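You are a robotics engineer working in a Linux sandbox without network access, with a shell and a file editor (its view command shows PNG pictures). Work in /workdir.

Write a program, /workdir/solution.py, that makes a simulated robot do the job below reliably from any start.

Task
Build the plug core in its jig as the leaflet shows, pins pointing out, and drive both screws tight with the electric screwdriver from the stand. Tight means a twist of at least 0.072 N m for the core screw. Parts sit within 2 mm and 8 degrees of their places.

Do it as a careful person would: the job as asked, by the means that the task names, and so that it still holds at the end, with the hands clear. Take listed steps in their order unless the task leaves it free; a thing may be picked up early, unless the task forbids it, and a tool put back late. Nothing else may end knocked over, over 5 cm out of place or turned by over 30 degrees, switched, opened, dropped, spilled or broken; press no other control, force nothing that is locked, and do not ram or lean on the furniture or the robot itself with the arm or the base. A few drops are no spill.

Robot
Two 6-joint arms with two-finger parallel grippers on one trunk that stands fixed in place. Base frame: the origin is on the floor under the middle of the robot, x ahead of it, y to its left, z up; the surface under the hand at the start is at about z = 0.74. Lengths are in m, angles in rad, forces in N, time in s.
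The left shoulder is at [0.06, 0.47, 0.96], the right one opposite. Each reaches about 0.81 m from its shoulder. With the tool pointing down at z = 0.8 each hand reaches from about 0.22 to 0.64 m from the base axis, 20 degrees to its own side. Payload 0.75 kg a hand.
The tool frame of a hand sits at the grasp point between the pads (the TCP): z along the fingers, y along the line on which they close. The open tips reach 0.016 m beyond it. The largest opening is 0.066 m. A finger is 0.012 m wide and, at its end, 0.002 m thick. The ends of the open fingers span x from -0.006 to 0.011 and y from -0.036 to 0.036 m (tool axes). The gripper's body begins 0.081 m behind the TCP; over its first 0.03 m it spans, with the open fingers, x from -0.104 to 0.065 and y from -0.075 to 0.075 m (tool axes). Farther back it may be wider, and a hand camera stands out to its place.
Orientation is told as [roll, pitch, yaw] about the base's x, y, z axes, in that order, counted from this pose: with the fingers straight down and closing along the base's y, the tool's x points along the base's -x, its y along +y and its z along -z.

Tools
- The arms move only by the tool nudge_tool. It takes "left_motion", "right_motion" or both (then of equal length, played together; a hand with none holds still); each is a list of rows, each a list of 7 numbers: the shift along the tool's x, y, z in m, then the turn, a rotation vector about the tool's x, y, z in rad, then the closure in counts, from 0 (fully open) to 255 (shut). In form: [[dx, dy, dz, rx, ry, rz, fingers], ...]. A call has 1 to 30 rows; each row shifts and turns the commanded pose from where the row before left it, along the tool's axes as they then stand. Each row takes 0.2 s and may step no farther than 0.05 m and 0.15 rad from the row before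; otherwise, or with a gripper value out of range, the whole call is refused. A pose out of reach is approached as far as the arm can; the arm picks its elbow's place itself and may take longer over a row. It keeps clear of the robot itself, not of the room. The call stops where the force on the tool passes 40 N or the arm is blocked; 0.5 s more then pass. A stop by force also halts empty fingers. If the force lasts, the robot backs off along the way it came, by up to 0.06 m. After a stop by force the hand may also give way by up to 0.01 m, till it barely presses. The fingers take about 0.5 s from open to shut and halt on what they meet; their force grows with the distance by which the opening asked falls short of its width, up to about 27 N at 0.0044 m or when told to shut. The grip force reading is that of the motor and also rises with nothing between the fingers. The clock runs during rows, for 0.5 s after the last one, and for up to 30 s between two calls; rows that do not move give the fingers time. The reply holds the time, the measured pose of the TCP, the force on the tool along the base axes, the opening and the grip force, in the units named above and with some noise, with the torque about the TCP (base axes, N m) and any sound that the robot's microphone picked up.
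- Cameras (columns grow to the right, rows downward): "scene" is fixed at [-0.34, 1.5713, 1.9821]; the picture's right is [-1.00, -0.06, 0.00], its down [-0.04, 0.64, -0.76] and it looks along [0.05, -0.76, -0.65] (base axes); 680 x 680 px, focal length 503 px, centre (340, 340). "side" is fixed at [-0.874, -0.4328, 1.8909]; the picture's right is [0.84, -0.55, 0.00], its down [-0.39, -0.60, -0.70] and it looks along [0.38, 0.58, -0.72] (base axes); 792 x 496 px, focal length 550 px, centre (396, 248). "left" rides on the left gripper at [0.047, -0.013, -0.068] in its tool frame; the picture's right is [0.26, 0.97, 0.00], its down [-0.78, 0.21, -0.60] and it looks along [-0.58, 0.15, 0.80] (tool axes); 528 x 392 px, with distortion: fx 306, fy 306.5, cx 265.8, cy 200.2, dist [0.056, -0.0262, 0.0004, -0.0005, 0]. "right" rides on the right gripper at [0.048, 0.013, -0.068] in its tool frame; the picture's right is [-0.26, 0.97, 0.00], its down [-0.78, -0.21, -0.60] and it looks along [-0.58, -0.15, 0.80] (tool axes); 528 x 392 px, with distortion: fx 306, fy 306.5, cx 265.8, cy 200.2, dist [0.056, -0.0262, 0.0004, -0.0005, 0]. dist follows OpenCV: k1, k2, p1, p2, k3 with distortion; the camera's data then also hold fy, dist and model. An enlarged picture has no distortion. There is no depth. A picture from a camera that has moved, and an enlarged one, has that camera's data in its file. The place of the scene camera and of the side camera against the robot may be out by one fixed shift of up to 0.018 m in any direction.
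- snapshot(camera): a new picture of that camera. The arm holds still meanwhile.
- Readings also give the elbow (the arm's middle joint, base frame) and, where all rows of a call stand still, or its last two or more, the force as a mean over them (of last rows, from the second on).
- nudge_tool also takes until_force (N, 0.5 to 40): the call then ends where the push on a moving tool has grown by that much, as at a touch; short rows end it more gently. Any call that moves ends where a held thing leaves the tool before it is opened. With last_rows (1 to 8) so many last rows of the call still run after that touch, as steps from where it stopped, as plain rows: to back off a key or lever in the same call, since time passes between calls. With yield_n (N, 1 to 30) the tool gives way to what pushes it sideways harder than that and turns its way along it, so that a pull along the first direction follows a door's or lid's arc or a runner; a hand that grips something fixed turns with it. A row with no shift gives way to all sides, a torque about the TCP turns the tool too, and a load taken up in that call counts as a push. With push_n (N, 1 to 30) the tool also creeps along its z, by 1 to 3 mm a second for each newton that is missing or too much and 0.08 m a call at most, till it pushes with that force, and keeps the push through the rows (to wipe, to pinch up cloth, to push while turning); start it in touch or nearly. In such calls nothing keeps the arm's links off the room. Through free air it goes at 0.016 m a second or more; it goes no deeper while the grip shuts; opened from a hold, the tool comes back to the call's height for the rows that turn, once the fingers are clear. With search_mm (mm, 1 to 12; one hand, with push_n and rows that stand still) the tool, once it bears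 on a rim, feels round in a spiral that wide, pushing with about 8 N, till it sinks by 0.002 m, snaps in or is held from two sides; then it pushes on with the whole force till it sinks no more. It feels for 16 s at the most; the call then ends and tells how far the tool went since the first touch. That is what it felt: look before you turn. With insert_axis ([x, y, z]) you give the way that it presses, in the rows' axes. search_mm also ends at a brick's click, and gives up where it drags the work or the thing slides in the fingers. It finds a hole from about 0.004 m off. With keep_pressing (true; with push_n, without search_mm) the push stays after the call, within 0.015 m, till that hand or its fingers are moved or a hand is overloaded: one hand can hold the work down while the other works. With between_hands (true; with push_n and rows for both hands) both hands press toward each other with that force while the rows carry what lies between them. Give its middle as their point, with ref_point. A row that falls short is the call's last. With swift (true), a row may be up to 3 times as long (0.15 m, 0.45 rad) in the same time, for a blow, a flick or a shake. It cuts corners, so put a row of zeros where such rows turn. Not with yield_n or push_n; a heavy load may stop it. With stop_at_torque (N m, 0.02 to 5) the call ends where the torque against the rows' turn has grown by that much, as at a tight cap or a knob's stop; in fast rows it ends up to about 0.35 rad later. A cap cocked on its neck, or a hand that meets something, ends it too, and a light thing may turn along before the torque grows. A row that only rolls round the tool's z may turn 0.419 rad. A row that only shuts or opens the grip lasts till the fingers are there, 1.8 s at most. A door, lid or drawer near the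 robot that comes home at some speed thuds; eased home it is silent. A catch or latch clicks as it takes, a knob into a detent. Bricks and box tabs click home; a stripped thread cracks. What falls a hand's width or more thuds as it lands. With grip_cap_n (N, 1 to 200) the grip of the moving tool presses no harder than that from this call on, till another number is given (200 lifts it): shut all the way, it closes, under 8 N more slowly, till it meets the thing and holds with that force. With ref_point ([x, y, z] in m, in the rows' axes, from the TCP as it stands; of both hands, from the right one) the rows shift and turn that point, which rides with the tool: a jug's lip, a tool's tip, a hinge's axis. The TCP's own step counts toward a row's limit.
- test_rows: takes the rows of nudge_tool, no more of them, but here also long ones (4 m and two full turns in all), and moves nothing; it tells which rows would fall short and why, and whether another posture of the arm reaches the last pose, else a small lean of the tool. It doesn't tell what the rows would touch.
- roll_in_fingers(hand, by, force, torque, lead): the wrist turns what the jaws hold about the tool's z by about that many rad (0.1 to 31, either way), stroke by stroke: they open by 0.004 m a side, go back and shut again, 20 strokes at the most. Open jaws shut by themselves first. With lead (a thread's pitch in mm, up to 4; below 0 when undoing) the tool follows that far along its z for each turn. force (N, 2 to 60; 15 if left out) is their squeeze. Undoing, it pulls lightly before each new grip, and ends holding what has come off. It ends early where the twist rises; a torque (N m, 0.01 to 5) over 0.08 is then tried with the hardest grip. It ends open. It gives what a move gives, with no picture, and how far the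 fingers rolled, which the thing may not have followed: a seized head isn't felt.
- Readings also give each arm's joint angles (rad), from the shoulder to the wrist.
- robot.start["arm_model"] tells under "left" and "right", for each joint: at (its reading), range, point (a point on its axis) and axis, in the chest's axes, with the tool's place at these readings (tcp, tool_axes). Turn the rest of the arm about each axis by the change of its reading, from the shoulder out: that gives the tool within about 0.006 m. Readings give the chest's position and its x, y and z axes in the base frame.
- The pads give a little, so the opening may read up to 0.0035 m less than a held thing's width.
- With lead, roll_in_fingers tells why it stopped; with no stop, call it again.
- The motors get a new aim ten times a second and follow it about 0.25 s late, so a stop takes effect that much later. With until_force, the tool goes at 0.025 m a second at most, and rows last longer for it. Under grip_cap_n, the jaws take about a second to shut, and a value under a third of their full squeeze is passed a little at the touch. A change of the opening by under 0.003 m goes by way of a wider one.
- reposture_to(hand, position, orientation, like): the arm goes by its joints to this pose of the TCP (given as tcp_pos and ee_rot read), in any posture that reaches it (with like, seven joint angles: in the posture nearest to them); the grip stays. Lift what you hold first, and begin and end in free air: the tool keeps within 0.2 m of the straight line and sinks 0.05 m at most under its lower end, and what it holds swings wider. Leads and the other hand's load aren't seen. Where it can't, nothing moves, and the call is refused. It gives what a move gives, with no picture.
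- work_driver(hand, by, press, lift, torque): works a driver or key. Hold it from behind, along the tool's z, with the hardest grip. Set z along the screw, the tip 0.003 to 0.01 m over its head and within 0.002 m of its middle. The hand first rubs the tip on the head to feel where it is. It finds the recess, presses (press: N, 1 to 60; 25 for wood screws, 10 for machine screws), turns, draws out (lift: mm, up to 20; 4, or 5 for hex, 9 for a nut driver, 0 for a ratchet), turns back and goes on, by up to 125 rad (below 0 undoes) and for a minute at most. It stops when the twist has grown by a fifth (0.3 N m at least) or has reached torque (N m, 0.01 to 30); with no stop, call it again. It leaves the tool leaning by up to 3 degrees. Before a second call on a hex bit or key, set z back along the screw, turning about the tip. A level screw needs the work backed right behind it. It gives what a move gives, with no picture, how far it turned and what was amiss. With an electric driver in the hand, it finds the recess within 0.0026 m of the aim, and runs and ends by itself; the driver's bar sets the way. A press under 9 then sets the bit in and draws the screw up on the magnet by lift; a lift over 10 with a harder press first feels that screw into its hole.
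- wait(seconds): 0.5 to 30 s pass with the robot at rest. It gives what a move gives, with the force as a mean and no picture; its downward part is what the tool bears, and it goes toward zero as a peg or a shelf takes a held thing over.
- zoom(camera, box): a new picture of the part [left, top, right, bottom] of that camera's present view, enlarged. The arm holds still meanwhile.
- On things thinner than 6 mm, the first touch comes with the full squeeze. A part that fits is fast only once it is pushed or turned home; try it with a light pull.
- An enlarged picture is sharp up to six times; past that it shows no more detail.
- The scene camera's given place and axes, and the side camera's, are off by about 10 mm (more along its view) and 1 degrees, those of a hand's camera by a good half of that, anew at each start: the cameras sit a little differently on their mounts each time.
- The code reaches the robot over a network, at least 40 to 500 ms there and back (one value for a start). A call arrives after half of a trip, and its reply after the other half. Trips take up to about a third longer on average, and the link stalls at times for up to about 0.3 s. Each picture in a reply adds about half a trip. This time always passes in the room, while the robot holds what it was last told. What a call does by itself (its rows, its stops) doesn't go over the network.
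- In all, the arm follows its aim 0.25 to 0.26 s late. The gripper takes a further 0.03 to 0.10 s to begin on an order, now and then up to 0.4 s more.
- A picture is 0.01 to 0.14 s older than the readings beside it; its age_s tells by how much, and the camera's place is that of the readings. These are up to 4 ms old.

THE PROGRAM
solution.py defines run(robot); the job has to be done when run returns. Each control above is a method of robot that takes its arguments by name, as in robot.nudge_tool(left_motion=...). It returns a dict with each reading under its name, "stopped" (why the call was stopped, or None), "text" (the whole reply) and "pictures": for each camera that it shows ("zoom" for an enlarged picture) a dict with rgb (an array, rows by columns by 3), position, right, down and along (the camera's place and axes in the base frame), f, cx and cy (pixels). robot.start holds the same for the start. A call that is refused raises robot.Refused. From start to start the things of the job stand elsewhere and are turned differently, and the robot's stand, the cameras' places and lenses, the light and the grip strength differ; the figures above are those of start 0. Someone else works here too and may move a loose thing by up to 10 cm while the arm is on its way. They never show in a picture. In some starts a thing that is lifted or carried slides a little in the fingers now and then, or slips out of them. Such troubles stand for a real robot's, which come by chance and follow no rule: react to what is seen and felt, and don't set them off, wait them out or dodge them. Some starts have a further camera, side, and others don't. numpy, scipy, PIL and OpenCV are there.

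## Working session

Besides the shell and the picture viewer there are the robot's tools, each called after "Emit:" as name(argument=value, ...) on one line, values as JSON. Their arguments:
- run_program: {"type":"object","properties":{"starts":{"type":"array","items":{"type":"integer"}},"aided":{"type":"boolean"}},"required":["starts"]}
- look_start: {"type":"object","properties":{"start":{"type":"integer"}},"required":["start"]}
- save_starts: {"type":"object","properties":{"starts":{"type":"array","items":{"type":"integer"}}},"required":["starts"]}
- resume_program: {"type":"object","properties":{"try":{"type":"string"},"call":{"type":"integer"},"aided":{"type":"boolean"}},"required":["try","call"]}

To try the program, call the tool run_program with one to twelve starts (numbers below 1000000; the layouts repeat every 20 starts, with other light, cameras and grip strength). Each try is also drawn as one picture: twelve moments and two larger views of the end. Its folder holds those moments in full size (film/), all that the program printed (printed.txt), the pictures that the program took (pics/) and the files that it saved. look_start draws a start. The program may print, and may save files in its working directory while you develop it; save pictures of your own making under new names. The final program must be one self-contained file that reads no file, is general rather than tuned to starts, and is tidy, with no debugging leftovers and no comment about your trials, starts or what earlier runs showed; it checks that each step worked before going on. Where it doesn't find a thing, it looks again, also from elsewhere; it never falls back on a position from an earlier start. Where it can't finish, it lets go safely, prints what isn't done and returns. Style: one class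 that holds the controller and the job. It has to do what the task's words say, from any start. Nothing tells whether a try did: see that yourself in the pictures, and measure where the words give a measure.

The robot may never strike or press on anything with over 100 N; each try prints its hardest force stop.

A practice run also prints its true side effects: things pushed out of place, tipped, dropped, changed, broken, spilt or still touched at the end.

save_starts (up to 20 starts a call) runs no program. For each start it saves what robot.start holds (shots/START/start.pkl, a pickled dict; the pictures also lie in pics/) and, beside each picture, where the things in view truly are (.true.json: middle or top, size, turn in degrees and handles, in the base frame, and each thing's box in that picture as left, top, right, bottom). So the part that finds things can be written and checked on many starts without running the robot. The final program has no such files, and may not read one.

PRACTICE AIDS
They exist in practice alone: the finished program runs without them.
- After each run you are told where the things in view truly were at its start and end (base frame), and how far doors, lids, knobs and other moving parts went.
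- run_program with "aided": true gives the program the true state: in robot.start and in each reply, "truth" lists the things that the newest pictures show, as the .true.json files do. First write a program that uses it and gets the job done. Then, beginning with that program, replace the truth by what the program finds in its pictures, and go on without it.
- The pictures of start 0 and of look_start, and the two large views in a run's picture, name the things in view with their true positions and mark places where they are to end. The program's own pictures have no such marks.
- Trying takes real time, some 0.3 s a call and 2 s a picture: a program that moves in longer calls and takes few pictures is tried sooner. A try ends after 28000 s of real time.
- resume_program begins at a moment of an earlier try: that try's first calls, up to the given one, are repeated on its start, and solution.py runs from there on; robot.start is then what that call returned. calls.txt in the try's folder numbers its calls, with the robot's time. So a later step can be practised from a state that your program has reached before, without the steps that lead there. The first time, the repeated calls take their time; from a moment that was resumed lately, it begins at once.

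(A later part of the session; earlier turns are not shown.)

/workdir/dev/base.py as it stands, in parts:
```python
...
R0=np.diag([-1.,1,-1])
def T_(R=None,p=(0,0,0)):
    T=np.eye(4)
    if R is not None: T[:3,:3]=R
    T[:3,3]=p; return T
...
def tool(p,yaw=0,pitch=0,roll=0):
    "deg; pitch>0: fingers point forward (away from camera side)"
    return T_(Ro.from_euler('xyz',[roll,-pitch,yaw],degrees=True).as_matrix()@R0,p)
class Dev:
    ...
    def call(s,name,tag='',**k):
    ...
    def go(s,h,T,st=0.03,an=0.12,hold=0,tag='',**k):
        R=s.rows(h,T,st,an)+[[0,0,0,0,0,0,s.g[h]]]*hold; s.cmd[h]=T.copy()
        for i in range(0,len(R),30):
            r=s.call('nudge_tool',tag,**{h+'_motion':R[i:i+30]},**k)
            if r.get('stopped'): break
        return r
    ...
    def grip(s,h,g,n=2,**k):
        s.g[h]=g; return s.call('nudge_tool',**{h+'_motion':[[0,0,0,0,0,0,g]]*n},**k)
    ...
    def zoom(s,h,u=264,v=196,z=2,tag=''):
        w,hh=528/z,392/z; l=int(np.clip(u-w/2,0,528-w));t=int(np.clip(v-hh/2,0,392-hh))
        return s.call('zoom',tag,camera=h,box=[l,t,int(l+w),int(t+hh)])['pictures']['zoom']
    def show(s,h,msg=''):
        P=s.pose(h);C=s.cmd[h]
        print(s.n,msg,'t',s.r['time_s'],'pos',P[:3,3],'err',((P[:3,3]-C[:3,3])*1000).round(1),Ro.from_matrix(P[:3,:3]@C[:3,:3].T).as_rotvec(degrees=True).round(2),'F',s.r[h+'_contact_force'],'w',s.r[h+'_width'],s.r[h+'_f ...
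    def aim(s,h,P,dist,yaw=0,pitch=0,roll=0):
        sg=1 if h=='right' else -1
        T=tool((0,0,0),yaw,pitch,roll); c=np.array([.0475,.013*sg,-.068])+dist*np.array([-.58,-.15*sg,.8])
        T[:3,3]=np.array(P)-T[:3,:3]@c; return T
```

```bash
cd /workdir; ls runs/003*; cat runs/003*/printed.txt
```

```text
calls.txt
film
film.png
log.pkl
pics
printed.txt
solution.py
/workdir/runs/003_start7
2  t 3.4 pos [0.31   0.037  0.8864] err [3.3 0.8 2.7] [ 0.22 -0.35  0.84] F [-1.8, 3.7, 0.1] w 0.0659 0.0 q [0.974, 0.923, 0.0, 0.735, 0.194, 1.873, 0.487]
5 zero t 5.0 pos [0.31   0.0366 0.886 ] err [3.3 0.4 2.3] [ 0.19 -0.19  0.66] F [-2.0, 3.0, -0.5] w 0.0659 0.0 q [0.974, 0.927, 0.0, 0.73, 0.194, 1.876, 0.485]
6 zero t 5.9 pos [0.31   0.0365 0.886 ] err [3.3 0.3 2.3] [ 0.19 -0.19  0.66] F [-2.3, 3.1, 0.3] w 0.0659 0.1 q [0.974, 0.927, 0.0, 0.73, 0.194, 1.876, 0.485]
7 zero t 6.8 pos [0.31   0.0365 0.886 ] err [3.3 0.3 2.3] [ 0.13 -0.29  0.66] F [-1.3, 3.4, 0.1] w 0.0659 0.0 q [0.974, 0.927, 0.0, 0.728, 0.194, 1.876, 0.485]
8 jig t 9.3 pos [0.3307 0.052  0.8287] err [ 3.2  1.7 -7.7] [0.88 0.15 0.82] F [2.4, -5.5, -0.9] w 0.0659 0.1 q [1.087, 1.073, 0.0, 0.668, -0.244, 1.883, -0.489]
10 jig t 12.0 pos [0.2943 0.067  0.8159] err [-0.7 -0.3 -4.1] [ 0.93  0.04 -0.61] F [1.7, -2.3, -1.2] w 0.0659 0.0 q [1.047, 0.586, 0.0, 1.552, -0.009, 1.018, 0.255]
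12 jig t 14.4 pos [0.2853 0.0297 0.8188] err [2.1 2.2 3.5] [ 0.23 -0.21 -0.27] F [-0.8, 2.0, 0.8] w 0.0659 0.1 q [1.131, 0.637, 0.0, 1.45, -0.096, 1.021, 1.175]
14 jig t 17.7 pos [ 0.3311 -0.0122  0.8229] err [-3.2  0.1  2.9] [ 0.19 -0.31 -0.79] F [-1.3, 3.3, 0.3] w 0.0659 0.1 q [1.061, 0.862, 0.0, 1.005, -0.007, 1.276, 2.269]
16 cover t 23.6 pos [0.3757 0.2363 0.8357] err [-0.8 -4.  -3.7] [-0.21  0.55  0.13] F [1.0, -1.3, -1.1] w 0.0659 0.1 q [0.81, 0.576, 0.0, 1.599, -0.351, 1.379, -0.623]
18 cover t 26.2 pos [0.3452 0.2523 0.8219] err [ 1.2 -5.  -1.1] [ 0.2   0.36 -0.66] F [1.7, -1.4, -0.6] w 0.0659 0.0 q [0.651, 0.295, 0.0, 2.044, 0.002, 0.812, -0.148]
20 cover t 28.7 pos [0.3339 0.2199 0.82  ] err [1.7 2.4 1.7] [-0.4   0.02 -0.21] F [-0.6, 1.1, 1.3] w 0.0659 0.1 q [0.77, 0.295, 0.0, 2.056, -0.082, 0.724, 0.824]
22 cover t 32.1 pos [0.3808 0.1754 0.8263] err [-2.5 -2.3  3.3] [-0.12  0.17 -0.79] F [-2.0, 1.1, 0.5] w 0.0659 0.0 q [0.742, 0.476, 0.0, 1.71, 0.005, 0.955, 1.946]
24 shell t 38.0 pos [0.3616 0.3326 0.8336] err [ 1.1 -1.7 -2.8] [-0.38  0.2   0.85] F [2.2, -1.1, -0.6] w 0.0659 0.1 q [0.661, 0.387, 0.0, 1.95, -0.428, 1.183, -0.656]
26 shell t 40.7 pos [0.3281 0.3458 0.8202] err [ 0.1 -5.5  0.2] [-0.4   0.41 -0.61] F [1.5, -0.9, -0.8] w 0.0659 0.1 q [0.428, 0.143, 0.0, 2.293, 0.014, 0.71, -0.38]
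28 shell t 43.1 pos [0.3167 0.31   0.8149] err [ 0.5 -1.5 -0.4] [-0.63  0.19 -0.23] F [1.6, -1.7, -1.6] w 0.0659 0.1 q [0.581, 0.14, 0.0, 2.33, -0.066, 0.599, 0.63]
30 shell t 46.4 pos [0.3636 0.2696 0.8216] err [-3.7 -2.1  1.6] [-0.54  0.02 -1.02] F [-1.2, 0.7, 0.7] w 0.0659 0.1 q [0.579, 0.302, 0.0, 2.032, 0.012, 0.803, 1.773]
32  t 49.6 pos [0.3029 0.0328 0.8055] err [2.4 2.3 1.5] [-0.    0.11  0.46] F [-0.9, 2.6, 0.4] w 0.0659 0.1 q [1.063, 0.7, 0.0, 1.381, 0.002, 1.065, 1.07]
33 step 0 1 t 50.6 pos [0.3035 0.032  0.8045] err [2.  1.5 0.5] [-0.    0.11  0.23] F [-0.5, 2.2, 0.8] w 0.0659 0.1 q [1.063, 0.703, 0.0, 1.375, 0.002, 1.065, 1.065]
34 step 0 1 t 51.5 pos [0.3035 0.0318 0.8045] err [1.  1.3 0.5] [-0.    0.11  0.23] F [-0.9, 2.7, 0.8] w 0.0659 0.2 q [1.063, 0.703, 0.0, 1.375, 0.002, 1.065, 1.065]
35 step 0 1 t 52.5 pos [0.304  0.0308 0.8048] err [0.5 0.3 0.8] [-0.11 -0.    0.11] F [-1.2, 2.8, 1.1] w 0.0659 0.0 q [1.063, 0.705, 0.0, 1.372, 0.002, 1.065, 1.063]
36 step 0 1 t 53.5 pos [0.3042 0.0305 0.8052] err [-0.3  0.   1.2] [-0.11  0.    0.  ] F [-1.9, 2.3, 0.8] w 0.0659 0.1 q [1.063, 0.705, 0.0, 1.368, 0.002, 1.066, 1.061]
37 step 0 1 t 54.4 pos [0.3044 0.0302 0.8056] err [-1.1 -0.3  1.6] [-0.11 -0.06 -0.17] F [-3.2, 2.2, 1.1] w 0.0659 0.1 q [1.063, 0.707, 0.0, 1.367, 0.002, 1.068, 1.058]
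38 step 0 1 t 55.3 pos [0.3045 0.0301 0.8056] err [-2.  -0.4  1.6] [-0.11 -0.06 -0.17] F [-0.9, 2.5, -0.2] w 0.0659 0.1 q [1.063, 0.707, 0.0, 1.365, 0.002, 1.068, 1.058]
39 step 0 1 t 56.3 pos [0.3061 0.0305 0.8058] err [-1.4  0.   1.8] [-0.11  0.06 -0.17] F [-0.8, 2.5, 0.0] w 0.0659 0.0 q [1.059, 0.709, 0.0, 1.363, 0.002, 1.072, 1.054]
40 step 0 1 t 57.3 pos [0.3067 0.0309 0.8059] err [-1.8  0.4  1.9] [-0.11  0.06 -0.17] F [-0.8, 1.8, 0.6] w 0.0659 0.0 q [1.058, 0.709, 0.0, 1.363, 0.002, 1.072, 1.052]
41 step 0 -1 t 58.2 pos [0.3069 0.0307 0.8061] err [-0.6  0.2  2.1] [-0.11  0.06 -0.17] F [-0.9, 0.6, 0.1] w 0.0659 0.0 q [1.058, 0.709, 0.0, 1.36, 0.002, 1.073, 1.052]
42 step 0 -1 t 59.1 pos [0.307  0.0306 0.8061] err [0.5 0.1 2.1] [-0.11  0.06 -0.17] F [-0.4, 0.0, 0.9] w 0.0659 0.0 q [1.058, 0.709, 0.0, 1.36, 0.002, 1.073, 1.052]
43 step 0 -1 t 60.0 pos [0.3073 0.03   0.8058] err [ 1.8 -0.5  1.8] [-0.23 -0.06 -0.17] F [-0.3, -0.1, -0.2] w 0.0659 0.1 q [1.058, 0.709, 0.0, 1.36, 0.003, 1.07, 1.052]
44 step 0 -1 t 61.0 pos [0.3071 0.0306 0.805 ] err [2.6 0.1 1. ] [-0.23 -0.06 -0.17] F [0.0, -1.4, 0.7] w 0.0659 0.1 q [1.058, 0.709, 0.0, 1.363, 0.003, 1.068, 1.052]
45 step 0 -1 t 62.0 pos [0.307  0.0307 0.8049] err [3.5 0.2 0.9] [-0.23 -0.06 -0.17] F [-0.3, 0.4, -0.3] w 0.0659 0.1 q [1.058, 0.709, 0.0, 1.363, 0.003, 1.068, 1.052]
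46 step 0 -1 t 62.9 pos [0.3069 0.0307 0.8048] err [4.4 0.2 0.8] [-0.11 -0.06 -0.11] F [0.8, -0.6, 0.0] w 0.0659 0.0 q [1.058, 0.709, 0.0, 1.363, 0.003, 1.068, 1.054]
47 step 0 -1 t 63.8 pos [0.3062 0.0313 0.8041] err [4.7 0.8 0.1] [-0.06  0.11  0.  ] F [0.3, -0.6, -0.3] w 0.0659 0.1 q [1.059, 0.709, 0.0, 1.367, 0.003, 1.066, 1.056]
48 step 0 -1 t 64.7 pos [0.3039 0.031  0.8031] err [ 3.4  0.5 -0.9] [0.   0.11 0.  ] F [0.8, -1.7, -0.4] w 0.0659 0.2 q [1.063, 0.709, 0.0, 1.37, 0.003, 1.065, 1.059]
49 step 1 1 t 65.7 pos [0.3031 0.0325 0.8012] err [ 2.6  1.  -2.8] [ 0.23  0.23 -0.  ] F [2.1, -1.7, -0.6] w 0.0659 0.1 q [1.063, 0.709, 0.0, 1.377, 0.003, 1.061, 1.059]
50 step 1 1 t 66.6 pos [0.3022 0.0336 0.8   ] err [ 1.7  1.1 -4. ] [ 0.4   0.29 -0.  ] F [1.7, -1.6, -0.5] w 0.0659 0.0 q [1.063, 0.709, 0.0, 1.382, 0.003, 1.059, 1.059]
51 step 1 1 t 67.5 pos [0.302  0.0339 0.7997] err [ 1.5  0.4 -4.3] [ 0.4   0.29 -0.  ] F [0.9, -2.0, -1.0] w 0.0659 0.1 q [1.063, 0.709, 0.0, 1.384, 0.003, 1.058, 1.059]
52 step 1 1 t 68.5 pos [0.3019 0.034  0.7997] err [ 1.4 -0.5 -4.3] [ 0.4  0.4 -0. ] F [2.0, -2.3, -0.5] w 0.0659 0.0 q [1.063, 0.709, 0.0, 1.386, 0.003, 1.058, 1.059]
53 step 1 1 t 69.4 pos [0.3006 0.0364 0.7971] err [ 0.1  0.9 -6.9] [ 0.63  0.52 -0.  ] F [1.1, -2.6, -1.2] w 0.0659 0.0 q [1.063, 0.709, 0.0, 1.395, 0.003, 1.052, 1.059]
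54 step 1 1 t 70.3 pos [0.3004 0.0369 0.7972] err [-0.1  0.4 -6.8] [ 0.69  0.52 -0.  ] F [0.6, -1.6, -0.9] w 0.0659 0.0 q [1.063, 0.707, 0.0, 1.398, 0.003, 1.052, 1.059]
55 step 1 1 t 71.2 pos [0.3    0.0373 0.7965] err [-0.5 -0.2 -7.5] [ 0.63  0.52 -0.  ] F [1.6, -3.1, -1.4] w 0.0659 0.1 q [1.063, 0.705, 0.0, 1.401, 0.003, 1.049, 1.059]
56 step 1 1 t 72.2 pos [0.2995 0.0382 0.7971] err [-1.  -0.3 -6.9] [ 0.63  0.52 -0.  ] F [1.5, -2.5, -1.2] w 0.0659 0.1 q [1.063, 0.702, 0.0, 1.408, 0.003, 1.045, 1.059]
57 step 1 -1 t 73.2 pos [0.2995 0.0382 0.7972] err [-1.   0.7 -6.8] [ 0.63  0.52 -0.  ] F [1.4, -2.5, -1.4] w 0.0659 0.0 q [1.063, 0.702, 0.0, 1.408, 0.003, 1.045, 1.059]
58 step 1 -1 t 74.1 pos [0.2995 0.0383 0.7973] err [-1.   1.8 -6.7] [ 0.63  0.52 -0.  ] F [1.2, -0.5, -0.6] w 0.0659 0.1 q [1.063, 0.702, 0.0, 1.408, 0.003, 1.045, 1.059]
59 step 1 -1 t 75.0 pos [0.2995 0.0384 0.7975] err [-1.   2.9 -6.5] [ 0.69  0.52 -0.  ] F [0.1, 0.2, -0.5] w 0.0659 0.0 q [1.063, 0.702, 0.0, 1.408, 0.003, 1.047, 1.059]
60 step 1 -1 t 76.0 pos [0.2996 0.038  0.7986] err [-0.9  3.5 -5.4] [ 0.8   0.57 -0.  ] F [-1.3, 0.8, -1.2] w 0.0659 0.1 q [1.063, 0.7, 0.0, 1.405, 0.003, 1.054, 1.059]
61 step 1 -1 t 76.9 pos [0.3002 0.037  0.7999] err [-0.3  3.5 -4.1] [ 0.63  0.52 -0.  ] F [-1.0, 0.4, -0.5] w 0.0659 0.0 q [1.063, 0.7, 0.0, 1.4, 0.003, 1.056, 1.059]
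62 step 1 -1 t 77.8 pos [0.3011 0.0354 0.8018] err [ 0.6  2.9 -2.2] [ 0.52  0.4  -0.  ] F [-0.5, 1.4, -0.5] w 0.0659 0.0 q [1.063, 0.7, 0.0, 1.391, 0.003, 1.061, 1.059]
63 step 1 -1 t 78.8 pos [0.3019 0.0339 0.8037] err [ 1.4  2.4 -0.3] [ 0.29  0.29 -0.  ] F [-0.5, 1.5, 0.4] w 0.0659 0.1 q [1.063, 0.7, 0.0, 1.386, 0.003, 1.063, 1.059]
64 step 1 -1 t 79.7 pos [0.302  0.0335 0.8038] err [ 1.5  3.  -0.2] [ 0.17  0.29 -0.  ] F [-1.2, 1.3, 0.8] w 0.0659 0.1 q [1.063, 0.7, 0.0, 1.384, 0.003, 1.063, 1.059]
65 step 2 1 t 80.7 pos [0.302  0.0334 0.8039] err [ 1.5  2.9 -1.1] [ 0.17  0.29 -0.  ] F [-0.8, 1.5, -0.2] w 0.0659 0.0 q [1.063, 0.7, 0.0, 1.384, 0.003, 1.063, 1.059]
66 step 2 1 t 81.6 pos [0.3018 0.0337 0.8041] err [ 1.3  3.2 -1.9] [ 0.29  0.29 -0.  ] F [-0.1, 1.7, 0.3] w 0.0659 0.1 q [1.063, 0.7, 0.0, 1.382, 0.003, 1.066, 1.059]
67 step 2 1 t 82.5 pos [0.3023 0.0334 0.8046] err [ 1.8  2.9 -2.4] [ 0.29  0.29 -0.12] F [-0.5, 2.1, -0.2] w 0.0659 0.1 q [1.063, 0.7, 0.0, 1.381, 0.003, 1.068, 1.059]
68 step 2 1 t 83.5 pos [0.3023 0.0329 0.8057] err [ 1.8  2.4 -2.3] [ 0.29  0.29 -0.12] F [-0.9, 1.7, -0.4] w 0.0659 0.0 q [1.063, 0.7, 0.0, 1.377, 0.003, 1.073, 1.059]
69 step 2 1 t 84.4 pos [0.3023 0.0327 0.8058] err [ 1.8  2.2 -3.2] [ 0.29  0.29 -0.12] F [-0.1, -0.1, -1.1] w 0.0659 0.1 q [1.063, 0.7, 0.0, 1.375, 0.003, 1.073, 1.059]
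70 step 2 1 t 85.3 pos [0.3023 0.0327 0.8059] err [ 1.8  2.2 -4.1] [ 0.29  0.29 -0.12] F [0.4, -0.3, -0.4] w 0.0659 0.0 q [1.065, 0.7, 0.0, 1.375, 0.003, 1.073, 1.061]
71 step 2 1 t 86.2 pos [0.302  0.0331 0.806 ] err [ 1.5  2.6 -5. ] [ 0.4   0.4  -0.12] F [-0.7, -0.4, -0.2] w 0.0659 0.2 q [1.065, 0.7, 0.0, 1.375, 0.003, 1.075, 1.061]
72 step 2 1 t 87.2 pos [0.3018 0.0333 0.8061] err [ 1.3  2.8 -5.9] [ 0.52  0.4  -0.12] F [0.1, -1.0, 0.4] w 0.0659 0.0 q [1.065, 0.7, 0.0, 1.375, 0.003, 1.077, 1.061]
73 step 2 -1 t 88.2 pos [0.3018 0.0332 0.8062] err [ 1.3  2.7 -4.8] [ 0.52  0.4  -0.12] F [0.6, -0.4, -1.7] w 0.0659 0.0 q [1.065, 0.7, 0.0, 1.375, 0.003, 1.077, 1.061]
74 step 2 -1 t 89.1 pos [0.302  0.0327 0.8065] err [ 1.5  2.2 -3.5] [ 0.29  0.4  -0.12] F [0.8, -0.4, -0.9] w 0.0659 0.0 q [1.065, 0.7, 0.0, 1.375, 0.003, 1.075, 1.061]
75 step 2 -1 t 90.1 pos [0.3022 0.0323 0.8064] err [ 1.7  1.8 -2.6] [ 0.17  0.23 -0.11] F [0.8, 0.2, -0.2] w 0.0659 0.0 q [1.065, 0.7, 0.0, 1.375, 0.003, 1.072, 1.061]
76 step 2 -1 t 91.0 pos [0.3023 0.0321 0.8065] err [ 1.8  1.6 -1.5] [ 0.11  0.23 -0.11] F [-0.2, 0.5, -0.3] w 0.0659 0.0 q [1.065, 0.7, 0.0, 1.375, 0.003, 1.07, 1.061]
77 step 2 -1 t 92.0 pos [0.3027 0.0313 0.8064] err [ 2.2  0.8 -0.6] [-0.11  0.06 -0.11] F [1.1, -0.1, 0.1] w 0.0659 0.0 q [1.065, 0.7, 0.0, 1.375, 0.003, 1.066, 1.061]
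78 step 2 -1 t 92.9 pos [0.3027 0.0313 0.8063] err [2.2 0.8 0.3] [-0.11  0.06 -0.11] F [0.0, 0.3, 0.1] w 0.0659 0.2 q [1.065, 0.7, 0.0, 1.375, 0.003, 1.066, 1.061]
79 step 2 -1 t 93.8 pos [0.3029 0.031  0.8063] err [2.4 0.5 1.3] [-0.17  0.06 -0.11] F [-0.4, 0.3, 0.1] w 0.0659 0.1 q [1.065, 0.7, 0.0, 1.375, 0.003, 1.065, 1.061]
80 step 2 -1 t 94.8 pos [0.3028 0.031  0.8062] err [2.3 0.5 2.2] [-0.17  0.06 -0.11] F [-0.5, 0.0, 0.5] w 0.0659 0.0 q [1.065, 0.7, 0.0, 1.375, 0.003, 1.065, 1.061]
81 grip t 95.9 pos [0.3028 0.031  0.8061] err [2.3 0.5 2.1] [-0.17  0.06 -0.11] F [0.9, -0.3, 0.2] w 0.0659 0.1 q [1.065, 0.7, 0.0, 1.375, 0.003, 1.065, 1.061]
83 grip t 97.6 pos [0.3035 0.0311 0.8062] err [3.  0.6 2.2] [-0.11 -0.23 -0.  ] F [-0.6, 0.9, 0.4] w 0.04 0.0 q [1.065, 0.7, 0.0, 1.375, 0.0, 1.063, 1.063]
85 grip t 99.3 pos [0.3038 0.0305 0.806 ] err [3.3 0.  2. ] [-0.29 -0.29 -0.  ] F [1.2, -1.1, 0.0] w 0.0191 0.1 q [1.065, 0.7, 0.0, 1.375, 0.0, 1.059, 1.065]
87 grip t 101.0 pos [0.3034 0.0313 0.8058] err [2.9 0.8 1.8] [ 0.   -0.11  0.  ] F [-0.3, -0.1, 1.4] w 0.0 25.4 q [1.065, 0.7, 0.0, 1.377, 0.0, 1.065, 1.065]
92 hold t 108.4 pos [ 0.2698 -0.1714  0.8648] err [-0.9 -4.4  0.9] [-0.15 -0.78  0.26] F [-1.8, -1.7, 0.1] w 0.0662 0.1 q [0.773, 0.435, 0.0, 1.73, 0.351, 1.374, 0.628]
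94 hold t 110.4 pos [ 0.2179 -0.1658  0.8376] err [ 2.4  1.2 -4.4] [-0.8  -0.12  0.17] F [1.3, 1.3, -1.2] w 0.0662 0.0 q [1.096, 0.22, 0.0, 2.091, -0.009, 0.843, 1.098]
96 hold t 113.3 pos [ 0.2351 -0.2344  0.8402] err [ 0.1  0.4 -1.8] [-0.26 -0.45 -0.18] F [0.2, 1.9, -0.8] w 0.0662 0.0 q [0.937, 0.082, 0.0, 2.285, -0.014, 0.777, -0.098]
99  t 119.5 pos [0.3568 0.0634 0.9467] err [-1.1  5.1  2.2] [0.15 0.08 0.44] F [-1.1, 1.4, 0.0] w 0.0659 0.1 q [0.817, 0.248, 0.0, 1.754, 0.513, 0.679, -0.899]
```

```bash
cd /workdir; cat > dev/mont.py <<'EOF'
import sys,glob,cv2,numpy as np
# mont.py run cols width n1 n2 ...
run=glob.glob(f'/workdir/runs/{int(sys.argv[1]):03d}_*')[0]; cols=int(sys.argv[2]); W=int(sys.argv[3]); H=W*392//528
fs=[]
for a in sys.argv[4:]:
    if '-' in a:
        i,j=map(int,a.split('-'))
        for k in range(i,j+1): fs+=sorted(glob.glob(f'{run}/pics/{k:03d}_*.png'))
    else: fs+=sorted(glob.glob(f'{run}/pics/{int(a):03d}_*.png'))
T=[]
for f in fs:
    im=cv2.imread(f); s=min(W/im.shape[1],H/im.shape[0]); im=cv2.resize(im,None,fx=s,fy=s,interpolation=cv2.INTER_AREA if s<1 else cv2.INTER_CUBIC)[:H,:W]
    t=np.zeros((H,W,3),'u1'); t[:im.shape[0],:im.shape[1]]=im
    cv2.putText(t,f.split('/')[-1][:-4],(4,16),0,0.5,(0,255,255),1); T.append(t)
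while len(T)%cols: T.append(np.zeros((H,W,3),'u1'))
cv2.imwrite('/workdir/v/m.png',np.vstack([np.hstack(T[i:i+cols]) for i in range(0,len(T),cols)]))
EOF
python3 dev/mont.py 3 4 480 9-31; cp v/m.png v/m1.png;  python3 dev/mont.py 3 4 480 82-102
```

```text
(no output)
```

View /workdir/v/m1.png

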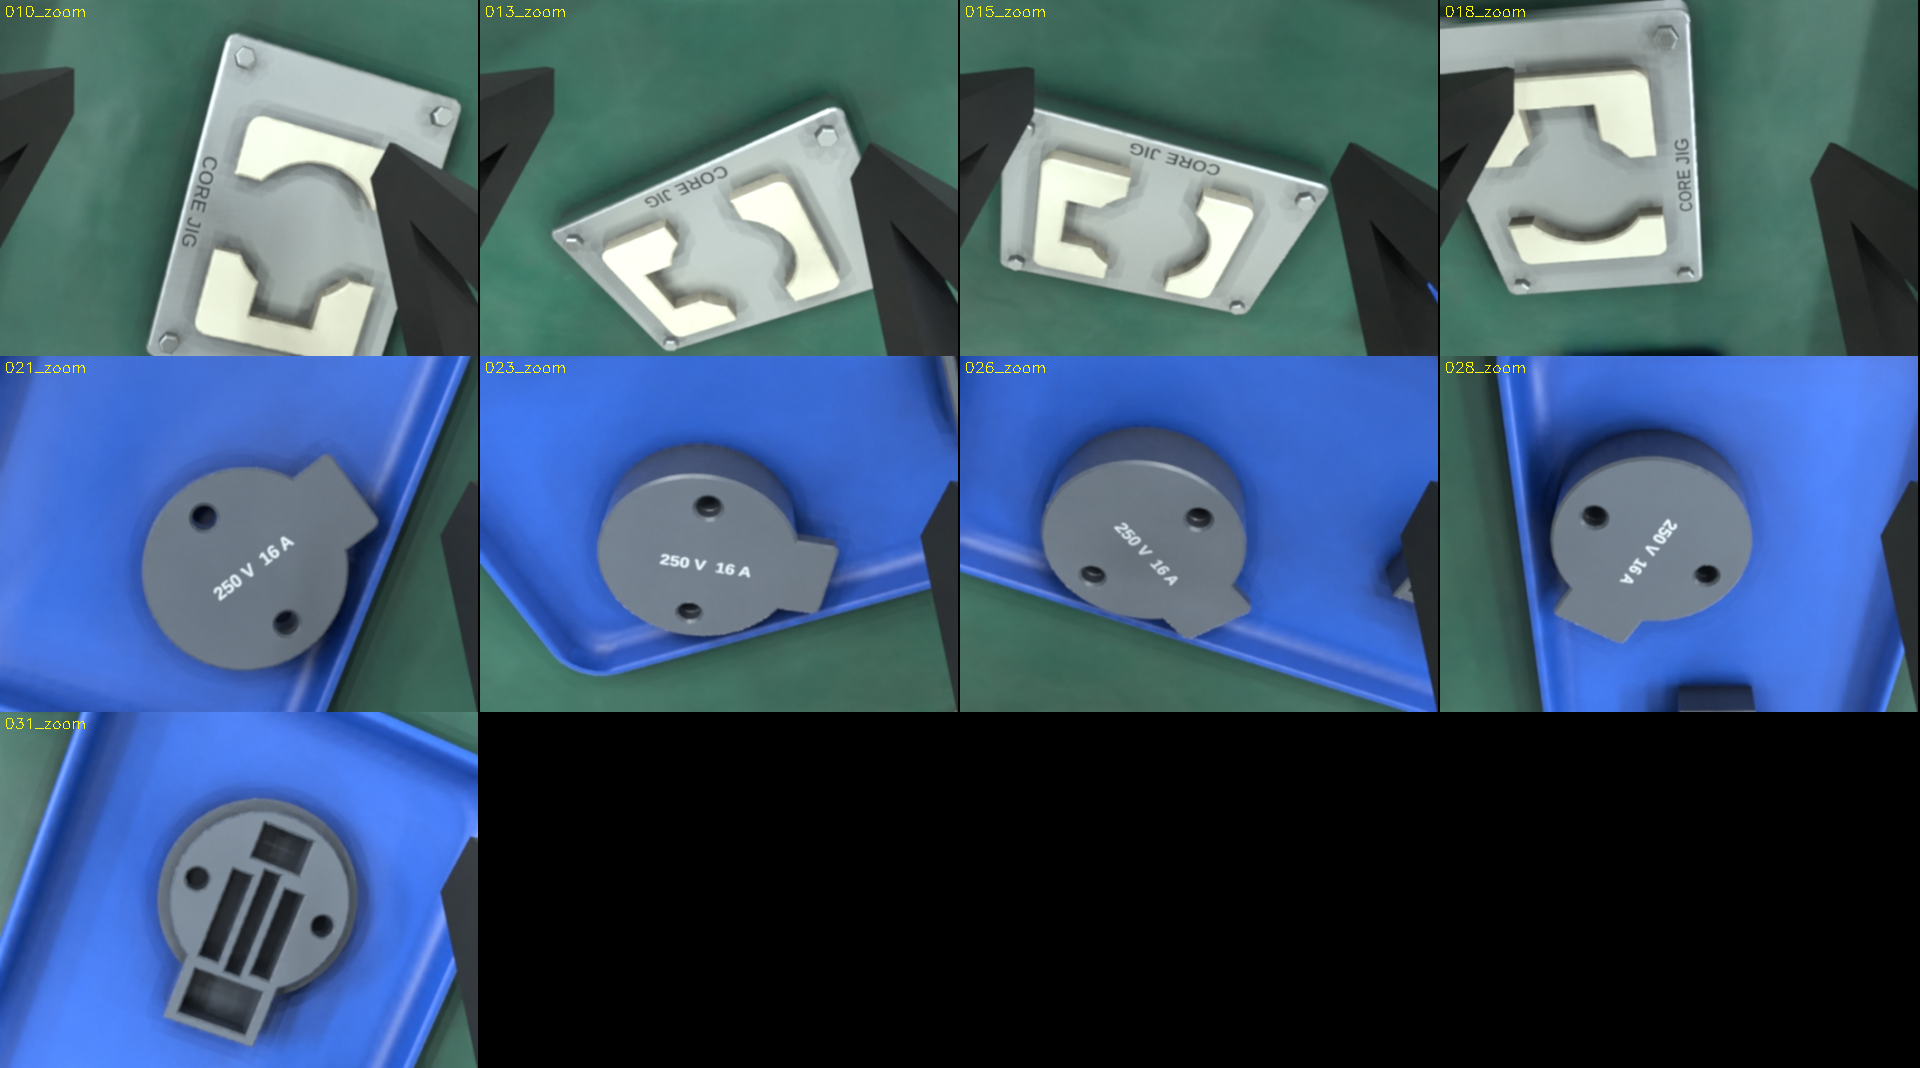

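View /workdir/v/m.png

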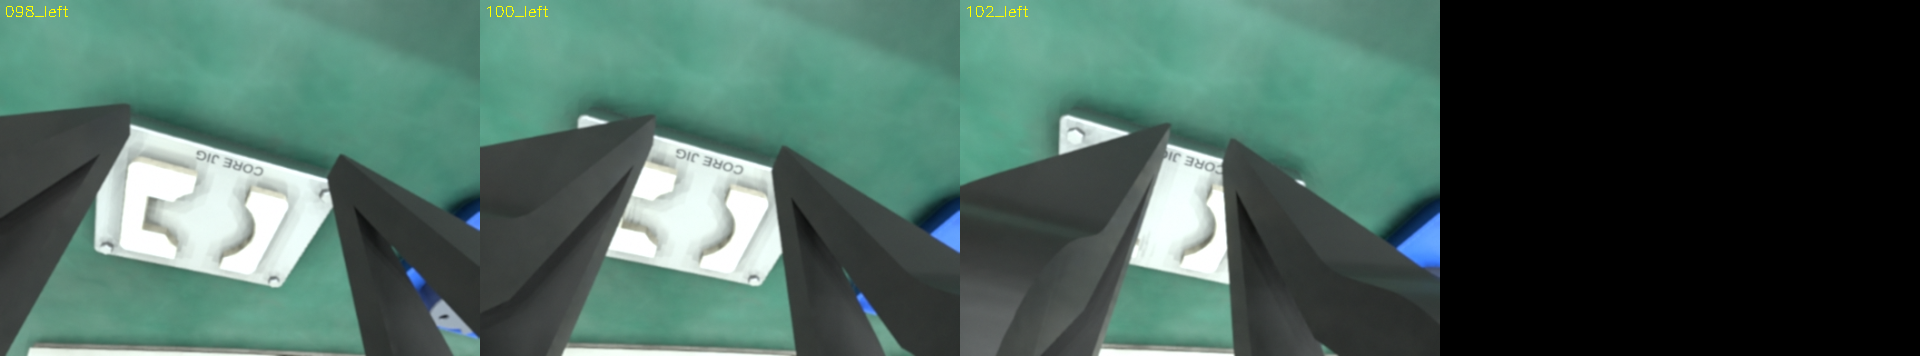

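```bash
cd /workdir; python3 dev/mont.py 3 3 600 104-140
```

```text
(no output)
```

View /workdir/v/m.png

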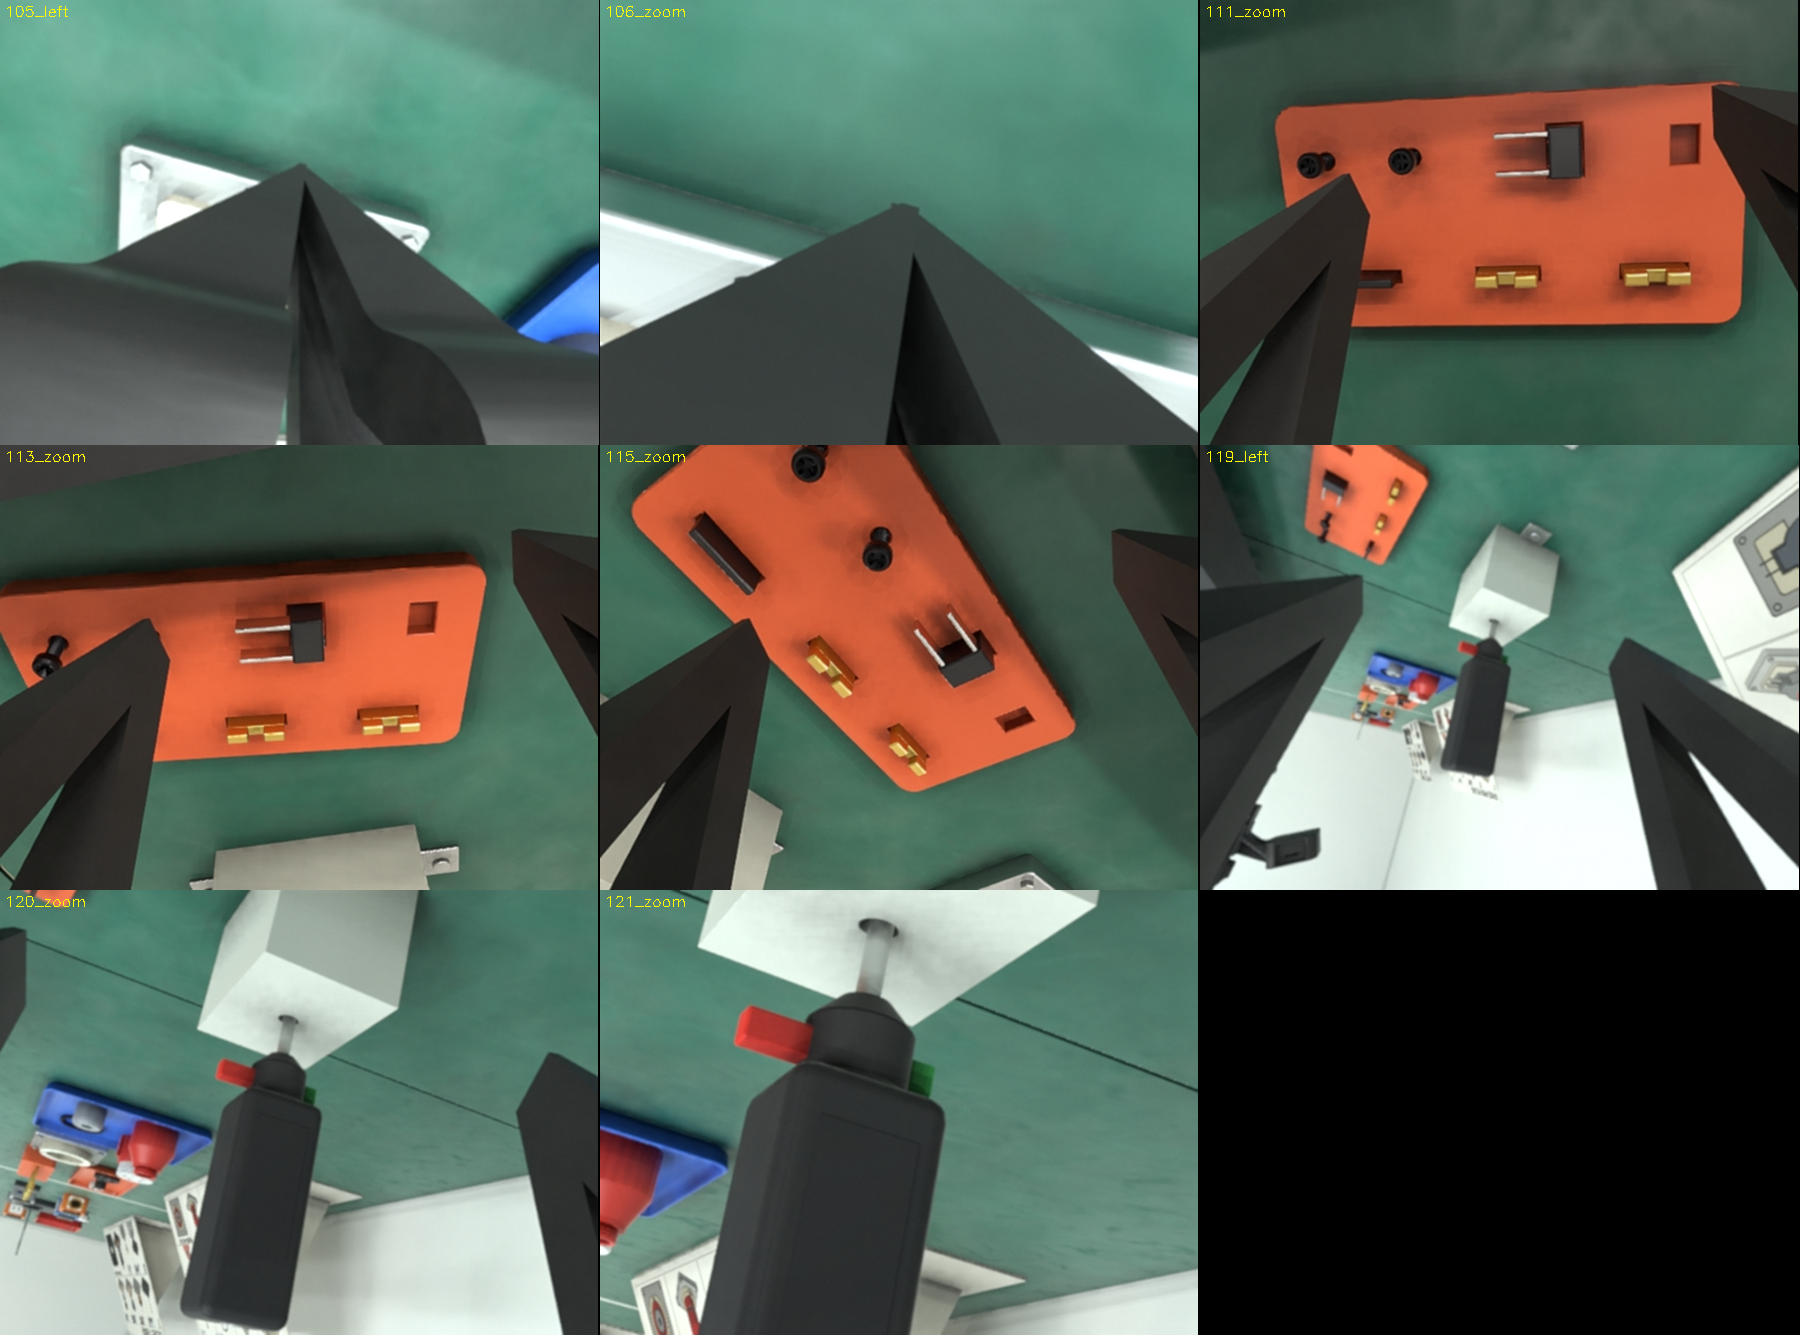

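```bash
cd /workdir; cat > dev/util.py <<'EOF'
import pickle,glob,cv2,numpy as np,json
from scipy.spatial.transform import Rotation as Ro
np.set_printoptions(precision=3,suppress=True,linewidth=200)
def rundir(n): return glob.glob(f'/workdir/runs/{n:03d}_*')[0]
def load(n):
    d=rundir(n); log=pickle.load(open(d+'/log.pkl','rb'))
    fs=sorted([f for f in glob.glob(d+'/pics/*.png') if not f.split('/')[-1].startswith('000_')],key=lambda f:int(f.split('/')[-1].split('_')[0]))
    es=[e for e in log if e['pics']]; fs=fs[len(fs)-len(es):]
    for e,f in zip(es,fs):
        p=list(e['pics'].values())[0]; p['rgb']=cv2.imread(f)[...,::-1].copy(); e['pic']=p; e['file']=f
    return log,es
def proj(p,P):
    d=P-p['position']; x=d@p['right'];y=d@p['down'];z=d@p['along']
    x=x/z;y=y/z
    if 'dist' in p:
        k1,k2,p1,p2,k3=p['dist'];r2=x*x+y*y;k=1+k1*r2+k2*r2*r2
        x,y=x*k+2*p1*x*y+p2*(r2+2*x*x),y*k+p1*(r2+2*y*y)+2*p2*x*y
    return (x*p['f']+p['cx']).astype('f'),(y*p.get('fy',p['f'])+p['cy']).astype('f')
def grid(T,cols):
    H=max(t.shape[0] for t in T);W=max(t.shape[1] for t in T)
    T=[np.pad(t,((0,H-t.shape[0]),(0,W-t.shape[1]),(0,0))) for t in T]
    while len(T)%cols: T.append(T[0]*0)
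    return np.vstack([np.hstack(T[i:i+cols]) for i in range(0,len(T),cols)])
def save(T,cols,name='m'): cv2.imwrite(f'/workdir/v/{name}.png',grid(T,cols)[...,::-1])
def rect(p,T,xr,yr,s,tick=10):
    X,Y=np.meshgrid(np.arange(xr[0],xr[1],1/s),np.arange(yr[1],yr[0],-1/s))
    P=np.stack([X,Y,0*X],-1)/1000@T[:3,:3].T+T[:3,3]
    im=cv2.remap(p['rgb'],*proj(p,P),cv2.INTER_CUBIC)
    for x in range(-200,201,tick):
        for y in range(-200,201,tick):
            cv2.circle(im,(int(round((x-xr[0])*s)),int(round((yr[1]-y)*s))),3 if x==0==y else 1,(255,0,255),-1)
    return im
def P_(p,yaw=0):
    T=np.eye(4);T[:3,:3]=Ro.from_euler('z',yaw,degrees=True).as_matrix();T[:3,3]=p;return T
EOF
cd dev; python3 -c "
from util import *
log,es=load(3)
print([(i,e['tag']) for i,e in enumerate(es)])
save([rect(es[1]['pic'],P_((0.33,0.05,0.752),-90),(-80,80),(-60,60),5),
rect(es[6]['pic'],P_((0.389,0.23,0.76),53),(-50,50),(-37.5,37.5),8),
rect(es[10]['pic'],P_((0.373,0.324,0.756),-95),(-50,50),(-37.5,37.5),8),
rect(es[19]['pic'],P_((0.284,-0.184,0.75),-97),(-100,100),(-75,75),4)],2)
"
```

```text
[(0, 'jig'), (1, 'jig'), (2, 'jig'), (3, 'jig'), (4, 'jig'), (5, 'jig'), (6, 'cover'), (7, 'cover'), (8, 'cover'), (9, 'cover'), (10, 'shell'), (11, 'shell'), (12, 'shell'), (13, 'shell'), (14, 'grip'), (15, 'grip'), (16, 'grip'), (17, 'grip'), (18, 'grip'), (19, 'hold'), (20, 'hold'), (21, 'hold'), (22, 'drv'), (23, 'drv'), (24, 'drv')]
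```

View /workdir/v/m.png

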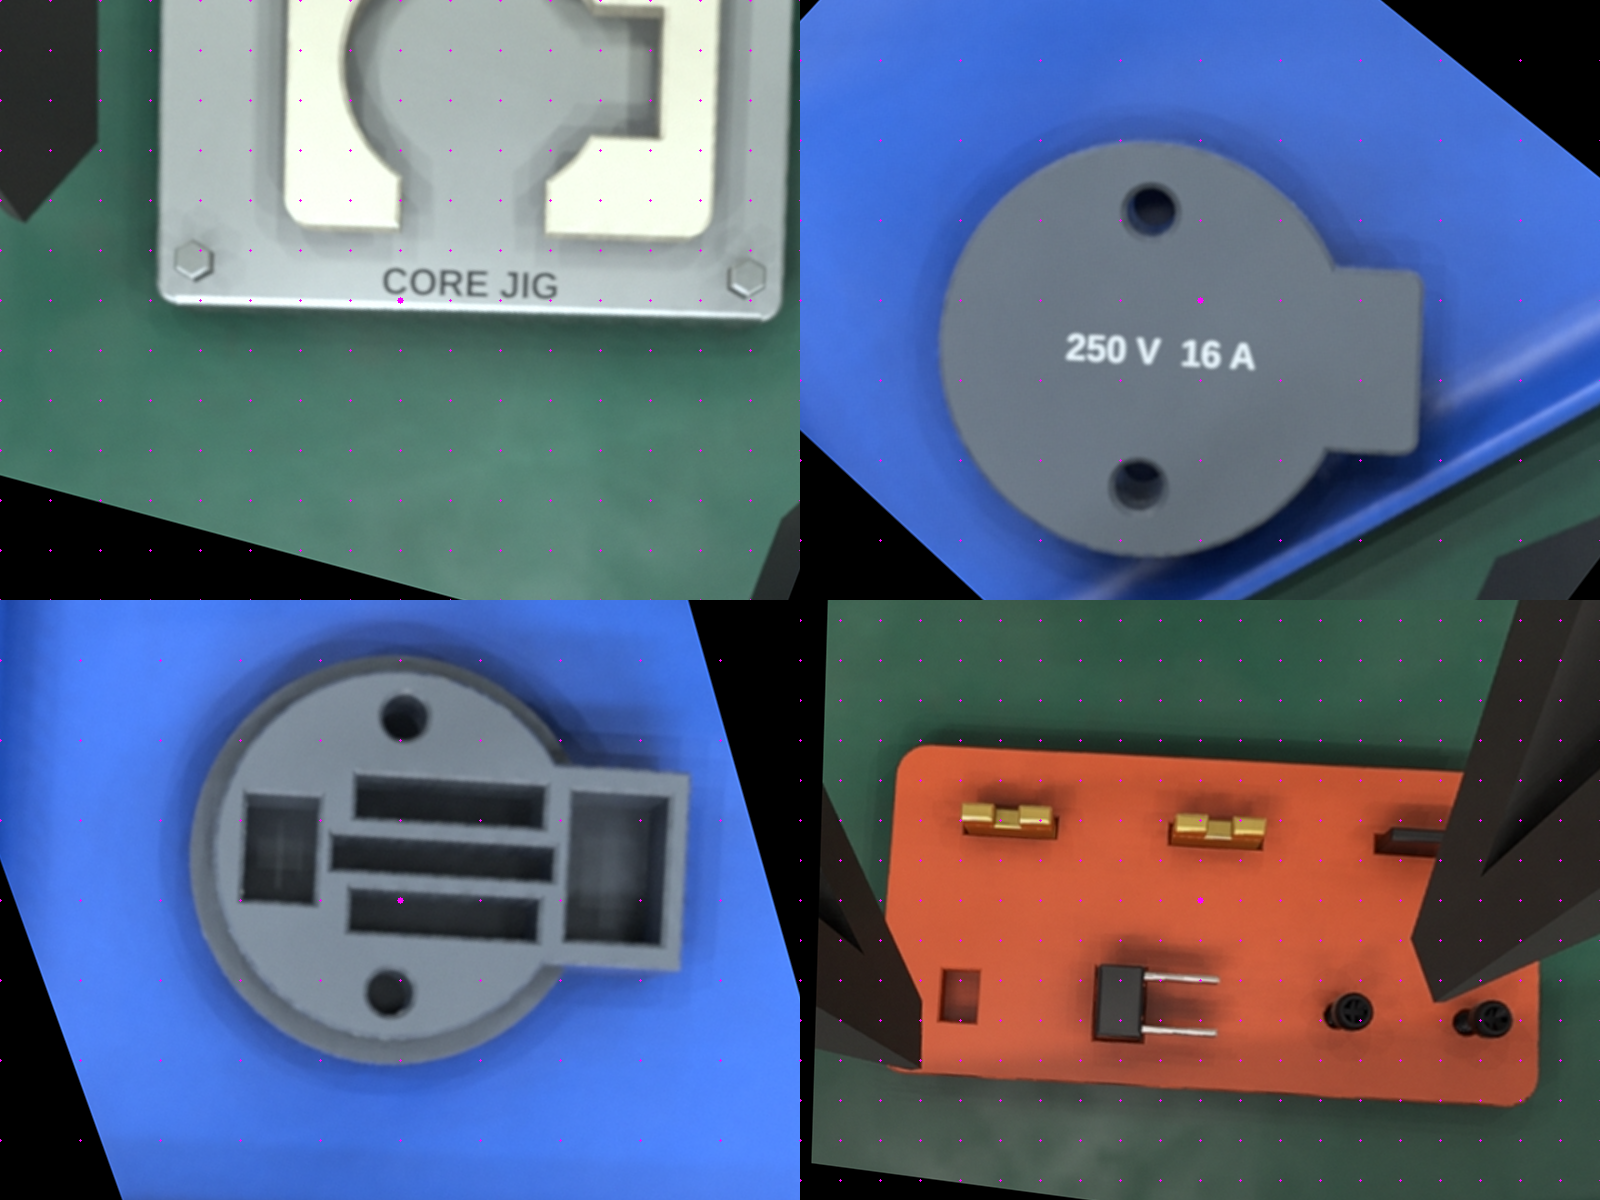

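```bash
cd /workdir; cat > dev/kin.py <<'EOF'
def Rz(a): c,s=np.cos(a),np.sin(a); return np.array([[c,-s,0],[s,c,0],[0,0,1]])
def Ry(a): c,s=np.cos(a),np.sin(a); return np.array([[c,0,s],[0,1,0],[-s,0,c]])
L1,L2,L3=0.30594,0.30,0.19974
SH={'left':np.array([.06,.47,.96]),'right':np.array([.06,-.47,.96])}
def fk(h,u):
    A=Rz(u[0]);U=A@Ry(u[1]);F=U@Ry(u[2]);R=F@Rz(u[3])@Ry(u[4])@Rz(u[5])
    return T_(R,SH[h]+L1*U[:,2]+L2*F[:,2]+L3*R[:,2])
def ik(h,T):
    w=T[:3,3]-L3*T[:3,2]-SH[h]; d=np.linalg.norm(w)
    b=np.arccos(np.clip((d*d-L1*L1-L2*L2)/(2*L1*L2),-1,1)); a=np.arctan2(w[1],w[0])
    e=np.arccos(w[2]/d)-np.arctan2(L2*np.sin(b),L1+L2*np.cos(b))
    M=(Rz(a)@Ry(e+b)).T@T[:3,:3]
    return np.array([a,e,b,np.arctan2(M[1,2],M[0,2]),np.arccos(M[2,2]),np.arctan2(M[2,1],-M[2,0])])
EOF
cat > dev/e3.py <<'EOF'
def run(robot):
    d=Dev(robot); rng=np.random.default_rng(0)
    L,R='left','right'
    d.go(L,tool((0.30,0.22,1.0),0))
    d.go(R,tool((0.25,-0.2,1.0),0))
    d.go(L,d.aim(L,(0.25,-0.2,1.08),0.42,-90,54)); 
    try: d.zoom(L,z=1,tag='hand')
    except robot.Refused as e: print('refused',e)
    for yaw in (0,90):
        d.go(R,tool((0.25,-0.2,1.0),yaw)); d.zoom(L,z=1.7,tag='hand'); d.zoom(L,v=150,u=270,z=5,tag='hand')
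    d.grip(R,240); d.zoom(L,z=1.7,tag='hand'); d.zoom(L,v=150,u=270,z=6,tag='hand'); d.grip(R,0)
    d.go(R,tool((0.25,-0.35,1.0),0))
    d.go(L,tool((0.33,0.1,0.95),60))
    jig=(0.372,0.035,0.752)
    d.go(L,d.aim(L,jig,0.16,90,-25)); d.show(L); 
    u0=ik(L,d.cmd[L]); u=u0.copy()
    for k in range(16):
        u=u0+rng.normal(size=6)*np.array([.01,.008,.012,.02,.02,.03]); d.go(L,fk(L,u),tag='rand'); d.zoom(L,z=1.4,tag='jig')
    d.go(L,d.aim(L,jig,0.2,90,-25)); u0=ik(L,d.cmd[L]); u=u0.copy()
    for j in range(6):
        for sg,n in ((1,8),(-1,14),(1,12),(-1,6)):
            for k in range(n):
                u[j]+=0.003*sg; d.go(L,fk(L,u),tag=f'j{j}')
    for k in range(6): d.go(L,fk(L,u),tag='zero')
    for k in range(4): d.call('wait','wait',seconds=2)
    print(d.r['text'][:600])
    print(robot.test_rows(left_motion=[[0,0,-0.05,0,0,0,0]])['text'])
EOF
cat dev/base.py dev/kin.py dev/e3.py > solution.py; cat dev/base.py dev/kin.py > dev/bk.py; cd dev; python3 -c "
from util import *; from bk import *
log,es=load(3)
for e in log[0:100:12]:
  for h in SH:
    T=T_(Ro.from_euler('xyz',e[h+'_ee_rot']).as_matrix()@R0,e[h+'_tcp_pos']); q=np.delete(e[h+'_joint angles'],2); s=np.array([-1,1,1,-1,1,-1]) if h=='left' else 1
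    print(h,ik(h,T)-q*s)
"
```

```text
left [ 0.0009  0.1948 -0.1927 -0.0001 -0.0033 -0.0009]
right [ 0.0009  0.1967 -0.1968 -0.0005 -0.0016  0.    ]
left [-0.0007  0.1958 -0.1957  0.0024  0.     -0.0019]
right [ 0.0001  0.1955 -0.1959 -0.0002  0.0001 -0.0012]
left [ 0.0001  0.1965 -0.1962 -0.0004 -0.0005 -0.0001]
right [ 0.0003  0.1953 -0.1947 -0.0011 -0.0007  0.0011]
left [-0.0005  0.194  -0.1943  0.0019 -0.0023 -0.0025]
right [ 0.0008  0.1956 -0.1968 -0.0011  0.0001  0.0006]
left [-0.      0.1962 -0.1955  0.0012 -0.0007 -0.0031]
right [-0.0009  0.1948 -0.1963  0.0008 -0.0004  0.0006]
left [-0.0003  0.1964 -0.1966  0.0001 -0.0003 -0.0028]
right [-0.0009  0.1947 -0.1966  0.0008 -0.0001  0.0006]
left [ 0.0005  0.1963 -0.1956  0.001   0.0001 -0.0005]
right [-0.0002  0.1934 -0.1958 -0.0002 -0.0014  0.0014]
left [-0.0001  0.1958 -0.1938  0.0022 -0.0012 -0.0012]
right [-0.      0.194  -0.1957 -0.0002 -0.0021  0.0016]
left [ 0.0013  0.196  -0.1962  0.0005 -0.0017 -0.0015]
right [ 0.0007  0.1944 -0.1945  0.0012 -0.0032  0.0009]
```

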